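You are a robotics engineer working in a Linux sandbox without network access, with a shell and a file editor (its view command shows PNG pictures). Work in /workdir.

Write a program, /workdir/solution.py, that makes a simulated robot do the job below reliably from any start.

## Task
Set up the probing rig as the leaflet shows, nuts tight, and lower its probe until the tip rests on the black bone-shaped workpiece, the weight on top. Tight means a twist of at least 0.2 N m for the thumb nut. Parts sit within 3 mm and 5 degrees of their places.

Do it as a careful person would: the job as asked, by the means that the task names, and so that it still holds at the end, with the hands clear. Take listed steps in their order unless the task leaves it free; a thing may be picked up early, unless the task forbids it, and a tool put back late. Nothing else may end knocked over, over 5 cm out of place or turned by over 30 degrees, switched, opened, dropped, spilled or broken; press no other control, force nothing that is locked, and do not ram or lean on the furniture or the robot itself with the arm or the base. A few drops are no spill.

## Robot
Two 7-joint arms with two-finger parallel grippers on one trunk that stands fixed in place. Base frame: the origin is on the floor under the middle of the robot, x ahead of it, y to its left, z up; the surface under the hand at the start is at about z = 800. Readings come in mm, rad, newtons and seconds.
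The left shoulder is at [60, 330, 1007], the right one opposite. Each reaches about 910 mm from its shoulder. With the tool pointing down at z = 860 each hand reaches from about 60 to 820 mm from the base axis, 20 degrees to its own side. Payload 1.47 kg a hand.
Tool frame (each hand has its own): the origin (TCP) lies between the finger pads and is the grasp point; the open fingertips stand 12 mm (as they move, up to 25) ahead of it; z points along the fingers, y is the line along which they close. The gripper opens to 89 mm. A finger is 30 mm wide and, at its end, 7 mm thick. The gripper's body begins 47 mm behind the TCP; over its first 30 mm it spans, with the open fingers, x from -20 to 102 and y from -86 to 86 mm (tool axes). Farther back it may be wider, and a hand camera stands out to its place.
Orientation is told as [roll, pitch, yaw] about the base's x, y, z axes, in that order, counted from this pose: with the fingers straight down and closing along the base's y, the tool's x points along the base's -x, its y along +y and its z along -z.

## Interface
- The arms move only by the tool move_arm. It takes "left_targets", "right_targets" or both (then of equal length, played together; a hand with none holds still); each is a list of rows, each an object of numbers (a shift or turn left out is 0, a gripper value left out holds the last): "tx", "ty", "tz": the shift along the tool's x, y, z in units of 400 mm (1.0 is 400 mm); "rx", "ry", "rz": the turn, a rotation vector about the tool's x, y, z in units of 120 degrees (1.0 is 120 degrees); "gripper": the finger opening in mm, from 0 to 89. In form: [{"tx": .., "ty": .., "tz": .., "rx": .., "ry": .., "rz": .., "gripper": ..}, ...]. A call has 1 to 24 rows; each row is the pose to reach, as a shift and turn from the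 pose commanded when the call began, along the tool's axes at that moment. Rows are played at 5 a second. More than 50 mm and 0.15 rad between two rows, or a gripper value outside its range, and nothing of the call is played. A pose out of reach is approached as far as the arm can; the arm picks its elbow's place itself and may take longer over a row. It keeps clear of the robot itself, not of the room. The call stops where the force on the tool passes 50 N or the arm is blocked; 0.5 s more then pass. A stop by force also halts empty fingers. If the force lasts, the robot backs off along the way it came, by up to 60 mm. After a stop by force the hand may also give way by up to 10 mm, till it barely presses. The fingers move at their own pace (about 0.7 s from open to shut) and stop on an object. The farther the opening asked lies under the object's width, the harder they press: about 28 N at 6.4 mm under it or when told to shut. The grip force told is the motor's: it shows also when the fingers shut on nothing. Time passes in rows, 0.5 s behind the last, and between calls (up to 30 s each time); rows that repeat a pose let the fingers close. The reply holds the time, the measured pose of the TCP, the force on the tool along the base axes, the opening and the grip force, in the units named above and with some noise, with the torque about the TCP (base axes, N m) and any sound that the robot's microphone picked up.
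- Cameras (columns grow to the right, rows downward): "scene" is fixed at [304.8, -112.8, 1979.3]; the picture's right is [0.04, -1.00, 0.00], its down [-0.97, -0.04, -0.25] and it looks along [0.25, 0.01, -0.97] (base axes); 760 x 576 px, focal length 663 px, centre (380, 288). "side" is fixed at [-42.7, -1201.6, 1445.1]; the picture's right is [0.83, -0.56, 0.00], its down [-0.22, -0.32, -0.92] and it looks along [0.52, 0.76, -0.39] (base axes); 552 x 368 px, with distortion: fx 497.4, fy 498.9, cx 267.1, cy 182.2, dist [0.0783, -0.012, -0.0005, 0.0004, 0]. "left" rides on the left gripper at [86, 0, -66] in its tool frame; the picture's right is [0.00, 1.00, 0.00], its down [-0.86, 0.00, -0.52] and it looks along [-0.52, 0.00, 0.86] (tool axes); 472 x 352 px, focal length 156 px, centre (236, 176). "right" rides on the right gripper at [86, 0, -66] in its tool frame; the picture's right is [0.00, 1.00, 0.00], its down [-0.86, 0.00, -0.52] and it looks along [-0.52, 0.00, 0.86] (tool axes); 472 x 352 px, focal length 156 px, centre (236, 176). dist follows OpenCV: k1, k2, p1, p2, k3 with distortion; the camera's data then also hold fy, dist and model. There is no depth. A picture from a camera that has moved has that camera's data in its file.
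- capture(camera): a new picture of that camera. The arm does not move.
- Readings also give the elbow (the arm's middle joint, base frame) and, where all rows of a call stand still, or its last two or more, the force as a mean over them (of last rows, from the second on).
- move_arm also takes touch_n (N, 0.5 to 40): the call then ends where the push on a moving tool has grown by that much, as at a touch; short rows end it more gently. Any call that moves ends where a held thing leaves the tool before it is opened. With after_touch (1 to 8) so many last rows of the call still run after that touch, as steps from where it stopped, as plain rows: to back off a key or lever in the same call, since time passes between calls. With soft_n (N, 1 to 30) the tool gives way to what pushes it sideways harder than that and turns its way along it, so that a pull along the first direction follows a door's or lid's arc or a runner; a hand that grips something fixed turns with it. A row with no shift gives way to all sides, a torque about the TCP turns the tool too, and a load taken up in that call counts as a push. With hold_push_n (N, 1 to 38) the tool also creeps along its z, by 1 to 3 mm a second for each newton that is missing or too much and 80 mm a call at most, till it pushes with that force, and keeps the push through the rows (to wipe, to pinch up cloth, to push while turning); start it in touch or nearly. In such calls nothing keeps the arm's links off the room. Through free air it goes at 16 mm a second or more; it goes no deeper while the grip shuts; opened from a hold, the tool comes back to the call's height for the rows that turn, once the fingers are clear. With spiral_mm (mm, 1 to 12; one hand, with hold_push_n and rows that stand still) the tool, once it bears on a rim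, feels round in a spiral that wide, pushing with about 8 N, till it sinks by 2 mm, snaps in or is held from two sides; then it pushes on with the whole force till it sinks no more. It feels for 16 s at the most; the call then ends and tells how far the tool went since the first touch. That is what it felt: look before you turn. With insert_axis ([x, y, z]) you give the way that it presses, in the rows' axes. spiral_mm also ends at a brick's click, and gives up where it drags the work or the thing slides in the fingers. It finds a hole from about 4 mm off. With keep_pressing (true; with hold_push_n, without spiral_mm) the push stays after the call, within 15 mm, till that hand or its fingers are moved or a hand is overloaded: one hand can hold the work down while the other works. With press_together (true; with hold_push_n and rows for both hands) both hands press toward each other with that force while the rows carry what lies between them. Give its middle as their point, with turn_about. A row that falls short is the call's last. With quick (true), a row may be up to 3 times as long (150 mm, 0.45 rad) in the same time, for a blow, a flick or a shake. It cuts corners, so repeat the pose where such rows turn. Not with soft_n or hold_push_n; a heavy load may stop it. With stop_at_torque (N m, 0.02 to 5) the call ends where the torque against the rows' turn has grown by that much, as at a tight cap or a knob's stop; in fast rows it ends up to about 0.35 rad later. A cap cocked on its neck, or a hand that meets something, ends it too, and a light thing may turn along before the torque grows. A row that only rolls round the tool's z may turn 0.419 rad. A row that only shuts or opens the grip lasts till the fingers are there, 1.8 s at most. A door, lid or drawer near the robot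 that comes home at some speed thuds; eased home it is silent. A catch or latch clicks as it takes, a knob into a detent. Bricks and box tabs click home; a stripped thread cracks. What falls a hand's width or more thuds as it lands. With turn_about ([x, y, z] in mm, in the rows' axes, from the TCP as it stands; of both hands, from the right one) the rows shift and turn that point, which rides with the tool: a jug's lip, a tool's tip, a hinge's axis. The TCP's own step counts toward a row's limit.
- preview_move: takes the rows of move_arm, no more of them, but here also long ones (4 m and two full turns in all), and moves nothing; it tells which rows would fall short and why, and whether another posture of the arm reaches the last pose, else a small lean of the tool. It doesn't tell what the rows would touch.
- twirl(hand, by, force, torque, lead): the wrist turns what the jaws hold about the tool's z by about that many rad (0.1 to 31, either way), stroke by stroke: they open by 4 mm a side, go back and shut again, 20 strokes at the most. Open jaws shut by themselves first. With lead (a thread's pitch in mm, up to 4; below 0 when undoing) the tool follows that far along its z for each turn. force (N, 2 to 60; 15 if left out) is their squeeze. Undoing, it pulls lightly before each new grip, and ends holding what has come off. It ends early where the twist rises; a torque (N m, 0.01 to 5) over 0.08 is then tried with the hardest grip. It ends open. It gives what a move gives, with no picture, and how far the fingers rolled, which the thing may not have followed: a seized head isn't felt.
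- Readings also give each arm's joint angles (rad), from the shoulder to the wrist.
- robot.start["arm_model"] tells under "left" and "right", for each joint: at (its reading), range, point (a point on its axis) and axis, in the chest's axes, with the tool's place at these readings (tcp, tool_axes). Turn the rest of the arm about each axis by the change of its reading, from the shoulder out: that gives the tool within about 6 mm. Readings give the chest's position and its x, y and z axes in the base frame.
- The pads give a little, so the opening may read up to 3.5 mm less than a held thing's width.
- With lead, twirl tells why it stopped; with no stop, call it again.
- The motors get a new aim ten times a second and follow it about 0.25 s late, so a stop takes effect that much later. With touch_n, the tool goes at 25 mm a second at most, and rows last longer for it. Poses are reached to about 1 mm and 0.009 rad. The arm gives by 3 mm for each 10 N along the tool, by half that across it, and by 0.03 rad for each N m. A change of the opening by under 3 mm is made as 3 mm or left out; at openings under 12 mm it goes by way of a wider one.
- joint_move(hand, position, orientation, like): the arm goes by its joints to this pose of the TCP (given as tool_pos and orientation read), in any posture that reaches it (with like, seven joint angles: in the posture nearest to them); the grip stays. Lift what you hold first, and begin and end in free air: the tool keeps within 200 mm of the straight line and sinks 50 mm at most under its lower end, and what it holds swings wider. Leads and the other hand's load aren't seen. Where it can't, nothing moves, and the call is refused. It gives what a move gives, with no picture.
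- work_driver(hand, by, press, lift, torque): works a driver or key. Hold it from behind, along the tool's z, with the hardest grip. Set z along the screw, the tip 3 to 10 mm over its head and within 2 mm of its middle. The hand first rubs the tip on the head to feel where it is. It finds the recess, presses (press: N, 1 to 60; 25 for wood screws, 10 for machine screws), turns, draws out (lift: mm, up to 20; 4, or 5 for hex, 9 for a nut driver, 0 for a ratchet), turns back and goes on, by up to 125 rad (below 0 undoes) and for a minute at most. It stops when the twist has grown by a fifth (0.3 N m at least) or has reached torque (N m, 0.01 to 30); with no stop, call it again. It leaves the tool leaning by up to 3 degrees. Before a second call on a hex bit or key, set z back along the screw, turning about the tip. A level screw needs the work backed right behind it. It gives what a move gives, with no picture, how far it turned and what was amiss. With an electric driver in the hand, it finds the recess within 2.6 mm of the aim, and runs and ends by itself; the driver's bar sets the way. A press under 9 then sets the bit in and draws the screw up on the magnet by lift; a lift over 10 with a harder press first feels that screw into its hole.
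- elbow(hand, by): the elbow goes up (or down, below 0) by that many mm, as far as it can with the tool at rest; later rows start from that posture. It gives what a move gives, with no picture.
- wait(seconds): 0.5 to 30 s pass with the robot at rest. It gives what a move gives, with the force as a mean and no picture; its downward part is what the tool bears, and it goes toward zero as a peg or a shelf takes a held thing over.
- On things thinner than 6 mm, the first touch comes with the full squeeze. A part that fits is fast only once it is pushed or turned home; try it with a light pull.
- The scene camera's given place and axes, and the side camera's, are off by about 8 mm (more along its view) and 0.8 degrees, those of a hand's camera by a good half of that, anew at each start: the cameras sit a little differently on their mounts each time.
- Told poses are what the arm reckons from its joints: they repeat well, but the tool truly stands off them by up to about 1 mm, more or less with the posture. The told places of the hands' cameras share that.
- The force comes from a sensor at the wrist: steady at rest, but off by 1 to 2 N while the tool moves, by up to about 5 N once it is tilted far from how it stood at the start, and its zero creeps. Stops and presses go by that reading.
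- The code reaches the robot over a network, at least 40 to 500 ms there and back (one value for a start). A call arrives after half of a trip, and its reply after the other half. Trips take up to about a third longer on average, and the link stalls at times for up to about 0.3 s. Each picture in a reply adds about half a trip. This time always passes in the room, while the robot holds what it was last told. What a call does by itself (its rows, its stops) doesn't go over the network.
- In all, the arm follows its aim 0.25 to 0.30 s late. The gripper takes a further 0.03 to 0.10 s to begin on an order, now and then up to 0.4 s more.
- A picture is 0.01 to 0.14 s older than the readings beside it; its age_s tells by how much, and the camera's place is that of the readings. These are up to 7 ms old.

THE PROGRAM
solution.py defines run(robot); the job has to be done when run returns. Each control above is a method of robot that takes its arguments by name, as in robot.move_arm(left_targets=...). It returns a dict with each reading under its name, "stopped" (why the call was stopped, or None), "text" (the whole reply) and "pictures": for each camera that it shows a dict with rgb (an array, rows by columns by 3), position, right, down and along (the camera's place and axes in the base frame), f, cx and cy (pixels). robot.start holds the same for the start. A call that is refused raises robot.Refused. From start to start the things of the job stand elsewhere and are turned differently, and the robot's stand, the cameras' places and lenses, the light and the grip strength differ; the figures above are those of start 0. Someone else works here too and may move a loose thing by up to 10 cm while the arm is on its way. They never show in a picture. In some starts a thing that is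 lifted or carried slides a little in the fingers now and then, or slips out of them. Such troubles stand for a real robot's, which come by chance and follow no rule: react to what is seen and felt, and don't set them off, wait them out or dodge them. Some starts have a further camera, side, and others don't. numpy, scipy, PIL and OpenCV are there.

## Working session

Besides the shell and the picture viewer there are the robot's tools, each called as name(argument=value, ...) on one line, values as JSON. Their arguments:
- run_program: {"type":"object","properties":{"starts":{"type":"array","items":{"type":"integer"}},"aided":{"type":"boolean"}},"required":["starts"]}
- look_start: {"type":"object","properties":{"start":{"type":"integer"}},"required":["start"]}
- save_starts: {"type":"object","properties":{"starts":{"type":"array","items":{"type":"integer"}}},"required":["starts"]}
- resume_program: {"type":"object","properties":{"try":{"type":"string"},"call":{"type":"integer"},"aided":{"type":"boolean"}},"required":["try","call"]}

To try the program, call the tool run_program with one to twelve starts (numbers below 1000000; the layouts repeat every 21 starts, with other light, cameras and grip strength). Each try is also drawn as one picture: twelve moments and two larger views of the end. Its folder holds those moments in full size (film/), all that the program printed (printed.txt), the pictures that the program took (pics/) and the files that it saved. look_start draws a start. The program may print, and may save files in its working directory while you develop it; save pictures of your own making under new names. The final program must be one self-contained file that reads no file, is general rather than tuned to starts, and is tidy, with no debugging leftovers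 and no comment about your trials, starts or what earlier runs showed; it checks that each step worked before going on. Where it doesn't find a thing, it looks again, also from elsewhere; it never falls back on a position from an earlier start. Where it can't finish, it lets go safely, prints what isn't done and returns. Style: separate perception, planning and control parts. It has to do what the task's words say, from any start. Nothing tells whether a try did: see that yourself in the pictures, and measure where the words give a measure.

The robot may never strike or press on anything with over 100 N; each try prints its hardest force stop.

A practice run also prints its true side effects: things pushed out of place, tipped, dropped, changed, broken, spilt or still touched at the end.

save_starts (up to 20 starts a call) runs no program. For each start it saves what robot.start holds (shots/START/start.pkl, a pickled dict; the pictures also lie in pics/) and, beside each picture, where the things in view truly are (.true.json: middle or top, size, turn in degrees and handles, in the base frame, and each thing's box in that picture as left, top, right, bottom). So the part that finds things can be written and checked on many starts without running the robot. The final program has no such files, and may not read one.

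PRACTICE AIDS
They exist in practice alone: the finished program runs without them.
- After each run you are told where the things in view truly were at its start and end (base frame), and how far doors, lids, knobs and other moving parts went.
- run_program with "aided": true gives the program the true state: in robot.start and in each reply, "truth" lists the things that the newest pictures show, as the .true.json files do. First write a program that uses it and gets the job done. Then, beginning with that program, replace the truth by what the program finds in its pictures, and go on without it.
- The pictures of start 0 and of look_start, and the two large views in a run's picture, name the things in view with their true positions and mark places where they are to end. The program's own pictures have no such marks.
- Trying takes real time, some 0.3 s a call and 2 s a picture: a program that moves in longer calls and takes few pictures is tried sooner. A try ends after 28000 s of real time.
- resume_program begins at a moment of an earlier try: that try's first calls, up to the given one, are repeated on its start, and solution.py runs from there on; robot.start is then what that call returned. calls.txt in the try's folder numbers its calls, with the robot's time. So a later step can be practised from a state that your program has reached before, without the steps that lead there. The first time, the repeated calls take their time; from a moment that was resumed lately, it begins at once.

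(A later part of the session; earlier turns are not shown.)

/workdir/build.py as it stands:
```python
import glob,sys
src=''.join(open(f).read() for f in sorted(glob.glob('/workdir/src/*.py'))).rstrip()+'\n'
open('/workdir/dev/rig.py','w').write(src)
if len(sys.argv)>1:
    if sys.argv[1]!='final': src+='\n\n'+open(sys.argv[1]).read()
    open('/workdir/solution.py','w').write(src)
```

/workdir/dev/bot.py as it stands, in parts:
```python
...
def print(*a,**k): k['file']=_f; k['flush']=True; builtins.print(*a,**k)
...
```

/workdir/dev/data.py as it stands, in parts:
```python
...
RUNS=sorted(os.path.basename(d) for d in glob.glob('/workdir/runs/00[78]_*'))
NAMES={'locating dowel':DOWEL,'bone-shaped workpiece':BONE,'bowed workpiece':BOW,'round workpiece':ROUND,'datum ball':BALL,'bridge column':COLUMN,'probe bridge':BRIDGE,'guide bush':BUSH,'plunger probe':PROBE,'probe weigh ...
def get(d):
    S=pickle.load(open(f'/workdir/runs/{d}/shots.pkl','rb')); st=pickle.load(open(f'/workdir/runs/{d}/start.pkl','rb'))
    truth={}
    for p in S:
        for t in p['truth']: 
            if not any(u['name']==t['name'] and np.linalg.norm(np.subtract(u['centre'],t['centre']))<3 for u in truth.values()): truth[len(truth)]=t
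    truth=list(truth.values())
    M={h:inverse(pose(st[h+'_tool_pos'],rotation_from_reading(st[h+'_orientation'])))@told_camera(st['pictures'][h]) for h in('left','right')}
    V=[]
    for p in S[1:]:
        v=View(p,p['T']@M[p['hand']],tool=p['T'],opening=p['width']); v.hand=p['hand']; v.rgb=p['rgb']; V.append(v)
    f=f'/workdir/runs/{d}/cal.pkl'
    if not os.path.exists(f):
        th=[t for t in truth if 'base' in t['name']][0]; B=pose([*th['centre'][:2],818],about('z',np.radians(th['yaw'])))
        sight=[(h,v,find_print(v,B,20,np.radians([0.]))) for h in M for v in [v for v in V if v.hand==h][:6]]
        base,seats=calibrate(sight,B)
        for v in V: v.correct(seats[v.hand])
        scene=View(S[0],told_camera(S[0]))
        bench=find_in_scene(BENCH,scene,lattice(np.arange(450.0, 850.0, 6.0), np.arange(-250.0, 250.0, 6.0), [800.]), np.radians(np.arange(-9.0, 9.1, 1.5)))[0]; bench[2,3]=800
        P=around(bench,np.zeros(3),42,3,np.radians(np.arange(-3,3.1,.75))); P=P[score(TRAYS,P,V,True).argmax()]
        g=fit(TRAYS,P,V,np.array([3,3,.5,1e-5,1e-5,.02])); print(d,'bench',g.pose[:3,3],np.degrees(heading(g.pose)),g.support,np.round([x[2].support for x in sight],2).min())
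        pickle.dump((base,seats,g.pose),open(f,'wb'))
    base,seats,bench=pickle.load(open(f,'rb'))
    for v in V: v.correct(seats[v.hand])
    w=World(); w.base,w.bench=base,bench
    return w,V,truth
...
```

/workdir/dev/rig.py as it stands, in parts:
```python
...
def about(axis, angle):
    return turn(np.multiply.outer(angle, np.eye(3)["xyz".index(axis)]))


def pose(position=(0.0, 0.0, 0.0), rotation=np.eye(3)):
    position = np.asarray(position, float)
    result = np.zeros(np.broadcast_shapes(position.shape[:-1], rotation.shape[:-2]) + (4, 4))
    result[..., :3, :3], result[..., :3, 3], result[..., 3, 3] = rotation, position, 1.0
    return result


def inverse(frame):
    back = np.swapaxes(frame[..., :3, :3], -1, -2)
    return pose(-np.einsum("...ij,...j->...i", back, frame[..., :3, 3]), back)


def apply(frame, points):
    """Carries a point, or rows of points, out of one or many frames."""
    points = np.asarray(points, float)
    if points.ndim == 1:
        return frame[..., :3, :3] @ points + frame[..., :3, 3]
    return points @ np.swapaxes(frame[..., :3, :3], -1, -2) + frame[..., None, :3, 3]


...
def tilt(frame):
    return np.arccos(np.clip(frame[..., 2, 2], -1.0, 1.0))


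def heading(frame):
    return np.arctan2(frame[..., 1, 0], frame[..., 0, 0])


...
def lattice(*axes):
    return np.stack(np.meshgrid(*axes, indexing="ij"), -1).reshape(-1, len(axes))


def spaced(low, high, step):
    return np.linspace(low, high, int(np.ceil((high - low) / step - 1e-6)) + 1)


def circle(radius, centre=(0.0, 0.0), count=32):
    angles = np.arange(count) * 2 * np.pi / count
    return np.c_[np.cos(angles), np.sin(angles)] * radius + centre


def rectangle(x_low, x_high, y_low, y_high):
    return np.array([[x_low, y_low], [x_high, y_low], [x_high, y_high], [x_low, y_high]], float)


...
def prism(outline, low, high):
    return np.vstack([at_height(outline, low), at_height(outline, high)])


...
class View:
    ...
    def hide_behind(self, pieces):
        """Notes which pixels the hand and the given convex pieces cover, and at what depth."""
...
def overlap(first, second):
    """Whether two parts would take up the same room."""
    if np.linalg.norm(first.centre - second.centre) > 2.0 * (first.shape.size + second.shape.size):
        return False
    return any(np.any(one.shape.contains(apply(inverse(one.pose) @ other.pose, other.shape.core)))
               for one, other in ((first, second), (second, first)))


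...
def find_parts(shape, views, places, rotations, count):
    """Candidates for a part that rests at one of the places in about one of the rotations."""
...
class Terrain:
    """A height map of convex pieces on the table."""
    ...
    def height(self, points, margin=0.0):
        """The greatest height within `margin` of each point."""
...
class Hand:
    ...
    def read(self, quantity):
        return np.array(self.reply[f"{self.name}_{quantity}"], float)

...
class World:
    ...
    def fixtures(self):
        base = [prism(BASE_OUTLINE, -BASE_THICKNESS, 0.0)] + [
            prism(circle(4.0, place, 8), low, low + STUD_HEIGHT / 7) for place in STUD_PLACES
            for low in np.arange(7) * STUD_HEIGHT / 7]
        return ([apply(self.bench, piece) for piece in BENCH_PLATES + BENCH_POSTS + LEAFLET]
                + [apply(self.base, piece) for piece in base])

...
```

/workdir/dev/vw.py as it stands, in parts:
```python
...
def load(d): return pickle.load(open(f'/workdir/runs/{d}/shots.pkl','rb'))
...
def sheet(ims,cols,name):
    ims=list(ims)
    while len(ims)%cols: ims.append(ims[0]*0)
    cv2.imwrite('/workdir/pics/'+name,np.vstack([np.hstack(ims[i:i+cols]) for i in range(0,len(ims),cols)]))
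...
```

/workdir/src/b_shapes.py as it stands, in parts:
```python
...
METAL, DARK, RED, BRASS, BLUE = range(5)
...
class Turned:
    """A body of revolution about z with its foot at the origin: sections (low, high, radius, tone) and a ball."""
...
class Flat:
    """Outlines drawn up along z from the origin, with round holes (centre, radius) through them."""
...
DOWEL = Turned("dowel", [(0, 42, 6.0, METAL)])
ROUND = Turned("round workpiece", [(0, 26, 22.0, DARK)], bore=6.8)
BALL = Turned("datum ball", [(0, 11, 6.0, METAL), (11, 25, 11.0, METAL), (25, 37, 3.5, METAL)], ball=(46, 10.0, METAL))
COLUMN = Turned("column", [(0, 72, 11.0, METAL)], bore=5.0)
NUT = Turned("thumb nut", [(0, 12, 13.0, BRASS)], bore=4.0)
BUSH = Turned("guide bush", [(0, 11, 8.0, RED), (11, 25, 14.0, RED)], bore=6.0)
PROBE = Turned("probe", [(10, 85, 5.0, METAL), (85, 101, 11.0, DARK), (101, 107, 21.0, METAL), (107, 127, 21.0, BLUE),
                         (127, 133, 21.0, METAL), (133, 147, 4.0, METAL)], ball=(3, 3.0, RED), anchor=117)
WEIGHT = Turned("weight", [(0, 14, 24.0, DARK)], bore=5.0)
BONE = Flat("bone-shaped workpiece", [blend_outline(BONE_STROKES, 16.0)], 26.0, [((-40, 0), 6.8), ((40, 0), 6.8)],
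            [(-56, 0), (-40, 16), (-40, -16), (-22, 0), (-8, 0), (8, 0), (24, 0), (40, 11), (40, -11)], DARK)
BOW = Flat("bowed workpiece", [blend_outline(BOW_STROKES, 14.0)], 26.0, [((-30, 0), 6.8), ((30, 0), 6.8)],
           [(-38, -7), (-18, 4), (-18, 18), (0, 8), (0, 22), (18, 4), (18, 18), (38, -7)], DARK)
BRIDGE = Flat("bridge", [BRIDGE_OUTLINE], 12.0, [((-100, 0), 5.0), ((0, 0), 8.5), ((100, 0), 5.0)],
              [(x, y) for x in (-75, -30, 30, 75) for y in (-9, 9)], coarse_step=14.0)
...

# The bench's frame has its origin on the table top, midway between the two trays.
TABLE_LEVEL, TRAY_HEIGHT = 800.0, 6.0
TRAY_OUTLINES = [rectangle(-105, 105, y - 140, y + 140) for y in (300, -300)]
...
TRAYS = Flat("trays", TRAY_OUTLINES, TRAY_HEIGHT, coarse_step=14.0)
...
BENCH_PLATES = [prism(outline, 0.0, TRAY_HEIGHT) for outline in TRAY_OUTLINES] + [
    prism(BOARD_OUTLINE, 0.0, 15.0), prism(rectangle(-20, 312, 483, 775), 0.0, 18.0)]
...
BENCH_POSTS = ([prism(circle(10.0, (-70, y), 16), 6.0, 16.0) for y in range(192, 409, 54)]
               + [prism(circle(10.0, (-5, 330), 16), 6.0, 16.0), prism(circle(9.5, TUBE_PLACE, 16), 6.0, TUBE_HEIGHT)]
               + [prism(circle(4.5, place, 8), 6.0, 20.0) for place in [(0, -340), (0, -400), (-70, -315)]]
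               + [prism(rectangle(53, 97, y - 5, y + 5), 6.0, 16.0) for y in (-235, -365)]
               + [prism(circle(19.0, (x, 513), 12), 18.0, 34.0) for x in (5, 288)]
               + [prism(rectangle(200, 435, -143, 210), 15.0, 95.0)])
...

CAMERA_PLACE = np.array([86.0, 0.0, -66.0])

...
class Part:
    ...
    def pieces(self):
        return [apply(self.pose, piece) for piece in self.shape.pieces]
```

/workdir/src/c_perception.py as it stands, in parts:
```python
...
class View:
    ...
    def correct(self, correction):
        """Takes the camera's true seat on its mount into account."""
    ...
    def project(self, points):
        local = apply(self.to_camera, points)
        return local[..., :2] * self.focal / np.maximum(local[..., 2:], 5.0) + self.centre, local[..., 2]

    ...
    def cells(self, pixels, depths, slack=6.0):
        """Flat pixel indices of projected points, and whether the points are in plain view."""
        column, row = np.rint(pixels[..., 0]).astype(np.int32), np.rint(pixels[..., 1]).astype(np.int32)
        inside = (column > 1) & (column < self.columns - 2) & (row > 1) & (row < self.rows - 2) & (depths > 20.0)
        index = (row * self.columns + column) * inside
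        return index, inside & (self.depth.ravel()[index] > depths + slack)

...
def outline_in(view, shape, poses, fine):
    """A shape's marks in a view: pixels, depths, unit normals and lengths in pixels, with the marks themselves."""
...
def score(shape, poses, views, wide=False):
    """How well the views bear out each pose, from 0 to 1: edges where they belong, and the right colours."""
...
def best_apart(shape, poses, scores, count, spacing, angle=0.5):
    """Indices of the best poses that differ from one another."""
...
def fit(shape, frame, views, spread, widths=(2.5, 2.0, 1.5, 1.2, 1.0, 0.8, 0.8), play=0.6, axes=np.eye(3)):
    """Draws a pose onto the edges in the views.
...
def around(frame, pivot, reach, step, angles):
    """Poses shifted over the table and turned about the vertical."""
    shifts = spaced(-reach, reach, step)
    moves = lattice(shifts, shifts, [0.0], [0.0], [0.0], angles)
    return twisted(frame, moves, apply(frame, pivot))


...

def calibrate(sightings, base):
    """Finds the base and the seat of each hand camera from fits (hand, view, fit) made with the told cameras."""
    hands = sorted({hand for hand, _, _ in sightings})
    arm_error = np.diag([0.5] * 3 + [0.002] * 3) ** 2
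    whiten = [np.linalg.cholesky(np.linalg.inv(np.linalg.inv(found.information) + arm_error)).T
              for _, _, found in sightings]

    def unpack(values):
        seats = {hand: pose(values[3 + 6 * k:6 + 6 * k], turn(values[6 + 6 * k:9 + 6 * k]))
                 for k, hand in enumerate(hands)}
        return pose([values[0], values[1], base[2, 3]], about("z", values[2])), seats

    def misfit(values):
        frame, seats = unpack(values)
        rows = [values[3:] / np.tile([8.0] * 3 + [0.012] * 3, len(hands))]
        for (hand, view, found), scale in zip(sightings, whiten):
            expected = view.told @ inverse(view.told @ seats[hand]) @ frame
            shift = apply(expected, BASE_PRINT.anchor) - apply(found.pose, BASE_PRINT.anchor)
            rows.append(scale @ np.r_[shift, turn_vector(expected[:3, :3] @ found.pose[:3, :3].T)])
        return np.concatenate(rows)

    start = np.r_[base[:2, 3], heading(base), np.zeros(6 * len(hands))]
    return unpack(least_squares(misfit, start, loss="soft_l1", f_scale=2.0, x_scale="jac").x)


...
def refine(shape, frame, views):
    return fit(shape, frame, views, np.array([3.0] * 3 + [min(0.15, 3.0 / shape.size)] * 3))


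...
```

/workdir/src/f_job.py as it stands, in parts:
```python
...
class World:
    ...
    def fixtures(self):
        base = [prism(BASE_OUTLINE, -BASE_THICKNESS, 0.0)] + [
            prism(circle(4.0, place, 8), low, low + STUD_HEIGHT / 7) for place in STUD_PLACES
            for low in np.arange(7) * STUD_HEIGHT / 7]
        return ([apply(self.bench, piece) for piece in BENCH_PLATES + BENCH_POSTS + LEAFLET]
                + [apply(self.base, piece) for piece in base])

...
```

```bash
cd /workdir/dev; cat >> data.py <<'E'
def draw(v,items,scale=2):
    im=cv2.resize(np.ascontiguousarray(v.rgb[...,::-1]) if hasattr(v,'rgb') else np.uint8(np.clip(v.image,0,255))[...,::-1],None,fx=scale,fy=scale,interpolation=cv2.INTER_CUBIC)
    for shape,P,*c in items:
        px,dp,n,l,m=outline_in(v,shape,P[None],True)
        for u in px[0][(l[0]>.05)&(dp[0]>20)]:
            if np.abs(u).max()<3000: cv2.circle(im,tuple(np.int32(np.rint(((u+.5)*scale-.5)*4))),2,c[0] if c else (0,255,0),-1,shift=2)
    return im
def zoom(v,items,X,mm=50,out=300):
    uv,z=v.project(np.asarray(X,float)); s=mm*v.focal/z*2/out
    src=np.ascontiguousarray(v.rgb[...,::-1]) if hasattr(v,'rgb') else np.uint8(np.clip(v.image,0,255))[...,::-1]
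    im=cv2.warpAffine(src,np.array([[s,0,uv[0]-s*out/2],[0,s,uv[1]-s*out/2]]),(out,out),flags=cv2.INTER_CUBIC|cv2.WARP_INVERSE_MAP)
    for shape,P,*c in items:
        px,dp,n,l,m=outline_in(v,shape,P[None],True)
        for u in px[0][(l[0]>.05)&(dp[0]>20)]:
            q=(u-uv)/s+out/2
            if np.abs(q).max()<3000: cv2.circle(im,tuple(np.int32(np.rint(q))),1,c[0] if c else (0,255,0),-1)
    return im
E
cat > t4.py <<'E'
from data import *
from vw import sheet
ims=[]
for d in ('007_start42','008_start68','008_start66','008_start81'):
    w,V,truth=get(d)
    for k in range(2):
        T=Flat('t',[TRAY_OUTLINES[k]],6.,coarse_step=10)
        P=around(w.bench,np.zeros(3),45,3,np.radians([-1,0,1])); P=P[score(T,P,V,True).argmax()]
        g=fit(T,P,V,np.array([3,3,.5,1e-5,1e-5,.02])); print(d,k,g.pose[:3,3],np.degrees(heading(g.pose)),g.support)
    if len(ims)<4: ims+=[draw(V[10],[(TRAYS,w.bench)],1.5),draw(V[25],[(TRAYS,w.bench)],1.5)]
sheet(ims,2,'a.png')
E
python3 t4.py
```

```text
007_start42 0 [659.43 -35.01 799.54] -0.07087237817508682 0.7252664378855032
007_start42 1 [655.81 -29.09 799.54] 1.5087369301218552 0.6520769573015631
008_start68 0 [560.09  65.31 799.19] 0.10487130982343384 0.6725642708611622
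008_start68 1 [563.65  40.15 799.37] -0.15810060004419527 0.6729950494838726
008_start66 0 [625.37  12.83 800.  ] 2.2487279414629926 0.5438249870281673
008_start66 1 [610.28  14.59 799.37] -0.1523438276626762 0.6921384055477434
008_start81 0 [560.71 -34.69 799.39] 0.2677424317136277 0.7230556656074831
008_start81 1 [564.28 -30.93 799.35] -1.361006489599384 0.6695945490558174
```

View /workdir/pics/a.png

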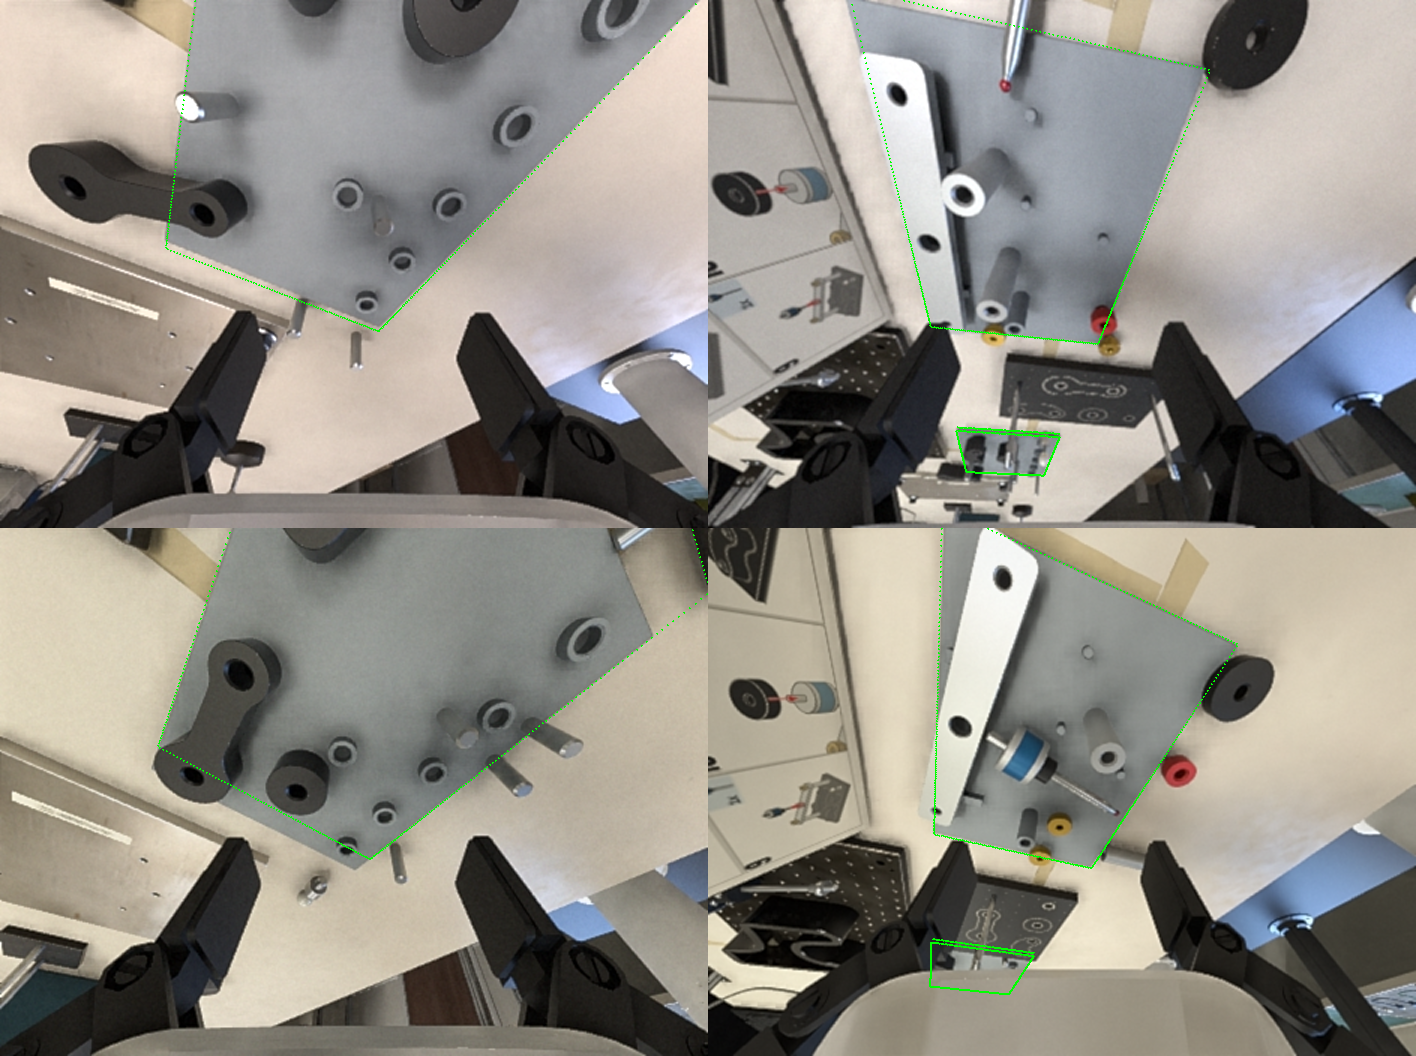

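```bash
cd /workdir
python3 - <<'E'
p='/workdir/src/b_shapes.py'; s=open(p).read()
a=s.index("# The bench's frame"); b=s.index("CAMERA_PLACE =")
s=s[:a]+'''# The bench's frame has its origin on the table top, midway between the places of the two trays.
TABLE_LEVEL, TRAY_HEIGHT = 800.0, 6.0
TRAY_PLACES = [(0.0, 300.0), (0.0, -300.0)]
TRAY_OUTLINE = rectangle(-105, 105, -140, 140)
BOARD_OUTLINE = rectangle(135, 435, -143, 307)
TABLE_OUTLINE = rectangle(-380, 450, -625, 760)
TRAY = Flat("tray", [TRAY_OUTLINE], TRAY_HEIGHT, coarse_step=14.0)
BOARD = Flat("breadboard", [BOARD_OUTLINE], 13.0, coarse_step=14.0)
BENCH = Flat("bench", [TRAY_OUTLINE + place for place in TRAY_PLACES] + [BOARD_OUTLINE], TRAY_HEIGHT,
             spots=lattice([160, 200], [-110, 80, 270]), tone=DARK, coarse_step=30.0)
BENCH_PIECES = ([prism(BOARD_OUTLINE, 0.0, 15.0), prism(rectangle(200, 435, -143, 210), 15.0, 95.0),
                 prism(rectangle(-20, 312, 483, 775), 0.0, 18.0)]
                + [prism(circle(19.0, (x, 513), 12), 18.0, 34.0) for x in (5, 288)])
LEAFLET = [prism(rectangle(x, x + 8, -590, -158), 0.0, min(300.0, (x - 142) * 1.9)) for x in range(150, 330, 8)]
TUBE_PLACE, TUBE_HEIGHT = (0.0, 70.0), 46.0
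SOCKET_PLACES = [(-70.0, y) for y in range(-108, 109, 54)] + [(-5.0, 30.0)]
PEG_PLACES = [(0.0, -40.0), (0.0, -100.0), (-70.0, -15.0)]
TRAY_HOLDERS = [[prism(circle(10.0, place, 16), TRAY_HEIGHT, 16.0) for place in SOCKET_PLACES],
                [prism(circle(9.5, TUBE_PLACE, 16), TRAY_HEIGHT, TUBE_HEIGHT)]
                + [prism(circle(4.5, place, 8), TRAY_HEIGHT, 20.0) for place in PEG_PLACES]
                + [prism(rectangle(53, 97, y - 5, y + 5), TRAY_HEIGHT, 16.0) for y in (-65, 65)]]

'''+s[b:]
open(p,'w').write(s)
p='/workdir/src/c_perception.py'; s=open(p).read()
s=s.replace('''def calibrate(''','''def find_plate(shape, views, guess, reach, turned):
    """Fits a tray or board that lies flat near a guess."""
    poses = around(guess, shape.anchor, reach, 4.0, spaced(-turned, turned, 0.025))
    poses = poses[best_apart(shape, poses, score(shape, poses, views, wide=True), 3, 8.0, 0.05)]
    fits = [fit(shape, frame, views, np.array([3.0, 3.0, 1e-3, 1e-5, 1e-5, 0.02])) for frame in poses]
    return max(fits, key=lambda found: found.support).pose


def calibrate(''')
open(p,'w').write(s)
p='/workdir/src/f_job.py'; s=open(p).read()
s=s.replace('''        return ([apply(self.bench, piece) for piece in BENCH_PLATES + BENCH_POSTS + LEAFLET]
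''','''        return ([apply(self.bench, piece) for piece in BENCH_PIECES + LEAFLET]
                + [apply(tray, piece) for tray, holders in zip(self.trays, TRAY_HOLDERS)
                   for piece in holders + [prism(TRAY_OUTLINE, 0.0, TRAY_HEIGHT)]]
''')
open(p,'w').write(s)
p='/workdir/dev/data.py'; s=open(p).read()
a=s.index("        P=around(bench"); b=s.index("    for v in V: v.correct(seats[v.hand])\n    w=")
s=s[:a]+'''        t=time.time(); trays=[find_plate(TRAY,V,bench@pose([*p,0]),70,.15) for p in TRAY_PLACES]; bench=find_plate(BOARD,V,bench,45,.05)
        g=fit(BOARD,bench,V,np.array([3,3,3,1e-5,1e-5,.02]))
        print(d,time.time()-t,[np.r_[x[:2,3],np.degrees(heading(x))] for x in trays+[bench]],g.pose[:3,3],g.support)
        pickle.dump((base,seats,bench,trays),open(f,'wb'))
    base,seats,bench,trays=pickle.load(open(f,'rb'))
'''+s[b:]
s=s.replace("w.base,w.bench=base,bench","w.base,w.bench,w.trays=base,bench,trays")
open(p,'w').write(s)
E
python3 build.py; rm runs/*/cal.pkl; cd dev; python3 data.py
```

```text
007_start42 5.350692987442017 [array([659.81, 265.17,  -0.07]), array([ 664.1 , -327.25,    1.52]), array([667.96, -37.44,   1.14])] [666.93 -37.25 801.34] 0.5353784918279988
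007_start49 5.472252130508423 [array([709.06, 364.81,   0.03]), array([ 709.73, -234.5 ,    0.06]), array([718.48,  62.43,   1.29])] [717.56  63.11 800.97] 0.6012286147135569
008_start64 5.786710262298584 [array([559.48, 365.61,   0.17]), array([ 560.64, -234.29,    0.04]), array([569.12,  62.27,   1.43])] [568.02  62.58 800.92] 0.5969383132395703
008_start66 5.764431476593018 [array([612.86, 313.66,   2.82]), array([ 609.41, -283.67,   -0.15]), array([618.22,  11.57,   1.26])] [616.78  11.99 801.56] 0.5962492256620493
008_start67 5.674030303955078 [array([560.55, 414.86,  -0.06]), array([ 560.24, -185.72,    0.01]), array([569.3 , 111.87,   1.18])] [568.1  112.32 801.98] 0.5960181256958097
008_start68 5.661815404891968 [array([559.82, 365.28,   0.11]), array([ 562.82, -259.68,   -0.17]), array([567.77,  62.27,   1.3 ])] [566.9   62.35 801.21] 0.6241436485503745
008_start69 5.630320072174072 [array([660.3 , 265.95,   0.05]), array([ 660.33, -335.12,   -0.  ]), array([669.26, -37.5 ,   1.17])] [667.84 -37.5  801.7 ] 0.5410348996437152
008_start71 5.4147117137908936 [array([559.47, 214.95,   0.07]), array([ 559.12, -385.76,    0.04]), array([568.59, -88.37,   1.24])] [568.13 -88.47 800.53] 0.6406950525713236
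008_start73 5.609909772872925 [array([610.08, 264.15,   0.04]), array([ 610.14, -334.5 ,    0.09]), array([618.82, -37.39,   1.22])] [617.82 -37.7  801.52] 0.6342541257747506
008_start77 5.848620891571045 [array([660.66, 365.38,  -0.05]), array([ 659.92, -235.29,   -0.11]), array([668.63,  61.41,   1.22])] [667.69  61.86 801.58] 0.6533590453261368
008_start78 5.25529932975769 [array([659.85, 315.59,   0.01]), array([ 659.71, -284.74,   -0.02]), array([668.93,  11.85,   1.27])] [667.86  12.43 801.6 ] 0.6548570637633955
008_start79 5.280459642410278 [array([660.34, 265.5 ,  -0.11]), array([ 659.52, -335.22,   -0.07]), array([669.19, -37.52,   1.08])] [668.06 -37.56 801.63] 0.6516153731526321
008_start81 5.442878723144531 [array([559.36, 265.67,   0.27]), array([ 557.18, -330.81,   -1.37]), array([569.45, -36.25,   1.23])] [568.19 -36.84 801.61] 0.631898500301414
008_start83 5.685659170150757 [array([660.18, 314.23,  -0.07]), array([ 660.12, -284.77,   -0.06]), array([666.93,  12.13,   1.17])] [666.48  12.8  801.5 ] 0.6070973712274741
```

```bash
cd /workdir; python3 - <<'E'
p='/workdir/src/b_shapes.py'; s=open(p).read()
s=s.replace("BOARD_OUTLINE = rectangle(135, 435, -143, 307)","BOARD_OUTLINE = rectangle(135, 435, -143, 307) @ about(\"z\", -0.0215)[:2, :2] + [7.7, -2.5]")
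s=s.replace('[BOARD_OUTLINE], 13.0,','[BOARD_OUTLINE], 14.5,')
open(p,'w').write(s)
import pickle,glob,sys
sys.path.insert(0,'dev')
from rig import *
for f in glob.glob('runs/*/cal.pkl'):
    base,seats,bench,trays=pickle.load(open(f,'rb')); bench=bench@inverse(pose([8.8,-2.8,0],about('z',.0215))); pickle.dump((base,seats,bench,trays),open(f,'wb'))
E
python3 build.py; cd dev; cat > t5.py <<'E'
from data import *
import sys
def rots(shape,kind):
    yaw=lambda n,span=2*np.pi: about('z',np.arange(n)*span/n)
    if not shape.round:
        Y=yaw(60,np.pi) if shape is BRIDGE else yaw(48)
        return Y if kind==0 else np.vstack([Y@about('x',a) for a in(-.6,.6)])
    if kind==0: return np.eye(3)[None]
    if kind==1: return (yaw(12,np.pi) if shape is DOWEL else yaw(18,np.pi) if shape is COLUMN else yaw(60) if shape is PROBE else yaw(24))@about('y',np.pi/2)
    return yaw(16)@about('y',1.0)
ORDER=[(PROBE,1,[0,1]),(BRIDGE,1,[0,1]),(BONE,1,[0]),(BOW,1,[0]),(ROUND,1,[0]),(WEIGHT,1,[0]),(BUSH,1,[0,1,2]),(NUT,2,[0]),(COLUMN,2,[0,1]),(BALL,1,[0,1,2]),(DOWEL,5,[0,1,2])]
for d in [r for r in RUNS if r[-2:] in sys.argv[1:]]:
    w,V,truth=get(d); print('==',d)
    found=[]
    for shape,count,kinds in ORDER:
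        t=time.time()
        for v in V: v.hide_behind(w.fixtures()+[p for f in found for p in f.pieces()])
        left=shape in(BONE,BOW,ROUND,BALL,DOWEL)
        xy=apply(w.bench,lattice(np.arange(-200,170,4.),np.arange(60,560,4.)*(1 if left else -1),[0.]))
        terr=Terrain(800,[apply(t_,prism(TRAY_OUTLINE,0,6)) for t_ in w.trays]); xy[:,2]=terr.height(xy,4.5)
        c=[]; ts=[]
        for k in kinds:
            t1=time.time(); c+=[(p,k) for p in find_parts(shape,V,xy,rots(shape,k),count)]; ts.append(round(time.time()-t1,1))
        c.sort(key=lambda x:-x[0].support); keep=[]
        for p,k in c:
            if not any(overlap(p,q) for q in found+[x[0] for x in keep]): keep.append((p,k))
        out=[]
        for p,k in keep[:count+1]:
            T=[np.array(t_['centre']) for t_ in truth if NAMES.get(t_['name']) is shape]
            c0=apply(p.pose,[0,0,shape.height/2]) if shape.round else p.centre
            e=min([c0-x for x in T],key=np.linalg.norm) if T else c0
            out.append(f"{p.support:.2f} k{k} {e.round(1) if np.linalg.norm(e)<30 else c0.round()} t{np.degrees(tilt(p.pose)):.0f}")
        found+=[x[0] for x in keep[:count]]
        print(shape.name[:6],ts,' | '.join(out))
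E
python3 t5.py 42 > o1.txt & python3 t5.py 68; wait; cat o1.txt
```

```text
== 008_start68
probe [1.4, 2.8] 0.48 k1 [-1.5  0.8 -2.6] t87 | 0.11 k0 [ 649. -394.  882.] t7
bridge [22.7, 41.4] 0.73 k0 [-0.3  0.1 -0.5] t0 | 0.37 k0 [726.  15. 804.] t6
bone-s [11.8] 0.69 k0 [-0.1  0.5 -0.5] t1 | 0.36 k0 [543. 125. 803.] t5
bowed  [8.3] 0.68 k0 [491. 136. 807.] t6 | 0.68 k0 [ 0.1  1.3 -1.1] t0
round  [1.1] 0.71 k0 [-0.3  0.8 -0.6] t0 | 0.36 k0 [578. 115. 813.] t35
weight [1.0] 0.66 k0 [-0.2 -0.6 -0.5] t9 | 0.34 k0 [724. -43. 801.] t22
guide  [0.8, 1.0, 0.8] 0.68 k0 [-0.  -0.9 -0.8] t2
thumb  [0.9] 0.67 k0 [ 529. -195.  816.] t2 | 0.59 k0 [ 535. -135.  816.] t1
column [1.3, 5.4] 0.66 k0 [-0.8 -0.6 -0.5] t0 | 0.59 k1 [ 0.1 -0.4 -0.4] t90 | 0.45 k1 [706.   4. 810.] t92
datum  [1.5, 8.6, 5.9] 0.46 k1 [-1.4  0.6 -0.5] t92 | 0.35 k1 [561. 123. 808.] t70
dowel [1.1, 2.3, 2.9] 0.68 k0 [-0.8  0.1 -0.8] t1 | 0.60 k1 [699. 176. 807.] t91 | 0.60 k0 [-0.4 -0.2 -1.8] t1 | 0.59 k0 [-0.5  1.  -1.4] t2 | 0.58 k0 [-0.5  0.2 -1.6] t1 | 0.47 k2 [694. 216. 813.] t60
== 007_start42
probe [0.4, 1.8] 0.53 k1 [ 0.3  0.7 -0.2] t90 | 0.20 k0 [ 815. -403.  872.] t4
bridge [23.8, 42.8] 0.50 k0 [ 829. -526.  802.] t2
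bone-s [6.0] 0.69 k0 [ 0.2 -0.4 -0.9] t6 | 0.30 k0 [691. 174. 818.] t4
bowed  [5.3] 0.68 k0 [-0.3 -0.2 -0.1] t0
round  [0.7] 0.66 k0 [ 0.3 -0.3 -0.4] t0 | 0.26 k0 [819. 250. 811.] t22
weight [1.0] 0.58 k0 [-0.9  0.3 -1.5] t2 | 0.57 k0 [ 591. -101.  813.] t2
guide  [1.2, 1.4, 1.3] 0.66 k2 [-0.   0.3 -1.1] t1
thumb  [1.2] 0.66 k0 [ 689. -201.  816.] t1 | 0.60 k0 [ 545. -195.  810.] t2
column [1.0, 4.9] 0.64 k0 [-0.4  0.2  0.2] t0 | 0.59 k0 [-0.2  0.7 -0.1] t0 | 0.37 k1 [ 821. -271.  808.] t89
datum  [1.2, 7.5, 5.8] 0.60 k0 [-0.  -0.   0.1] t2 | 0.31 k1 [647. 471. 806.] t87
dowel [1.3, 2.1, 3.5] 0.65 k0 [ 0.2 -0.4 -0.8] t1 | 0.60 k0 [-0.  -0.4 -1.4] t0 | 0.59 k0 [ 0.4 -0.6 -1.5] t1 | 0.58 k0 [ 0.1  0.1 -1.2] t2 | 0.58 k0 [-0.  -0.2  0.3] t1 | 0.48 k1 [779. 497. 809.] t89
```

```bash
cd /workdir/dev; cat > t6.py <<'E'
from data import *
from vw import sheet
w,V,truth=get('008_start68'); ims=[]
def best(X,n):
    ok=[v for v in V if v.cells(*v.project(np.array([X],float)))[1][0]]
    return sorted(ok,key=lambda v:v.project(np.array(X,float))[1])[:n]
for shape,P in [(NUT,pose([529,-195,810])),(COLUMN,pose([536,-313,806])),(WEIGHT,pose([440,-373,803],about('y',-.1)))]:
    g=refine(shape,P,V); g=refine(shape,g.pose,V); print(g.pose[:3,3],g.support)
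    for v in best(apply(g.pose,shape.anchor),6): ims.append(zoom(v,[(shape,g.pose)],apply(g.pose,shape.anchor),shape.size*1.8))
T=w.trays[1]
for k,X in [(Turned('t',[(0,40,9.5,0)],6),T@pose([0,70,6])),(Turned('t',[(0,14,4.5,0)]),T@pose([0,-100,6])),(Turned('t',[(0,10,10,0)],6.5),w.trays[0]@pose([-70,-108,6]))]:
    for v in best(apply(X,k.anchor),4): ims.append(zoom(v,[(k,X)],apply(X,k.anchor),30))
sheet(ims,6,'a.png')
E
python3 t6.py
```

```text
[ 529.06 -194.97  809.64] 0.720681020466773
[ 535.09 -313.86  805.55] 0.7540157805874929
[ 440.57 -373.7   802.4 ] 0.7107869327175435
```

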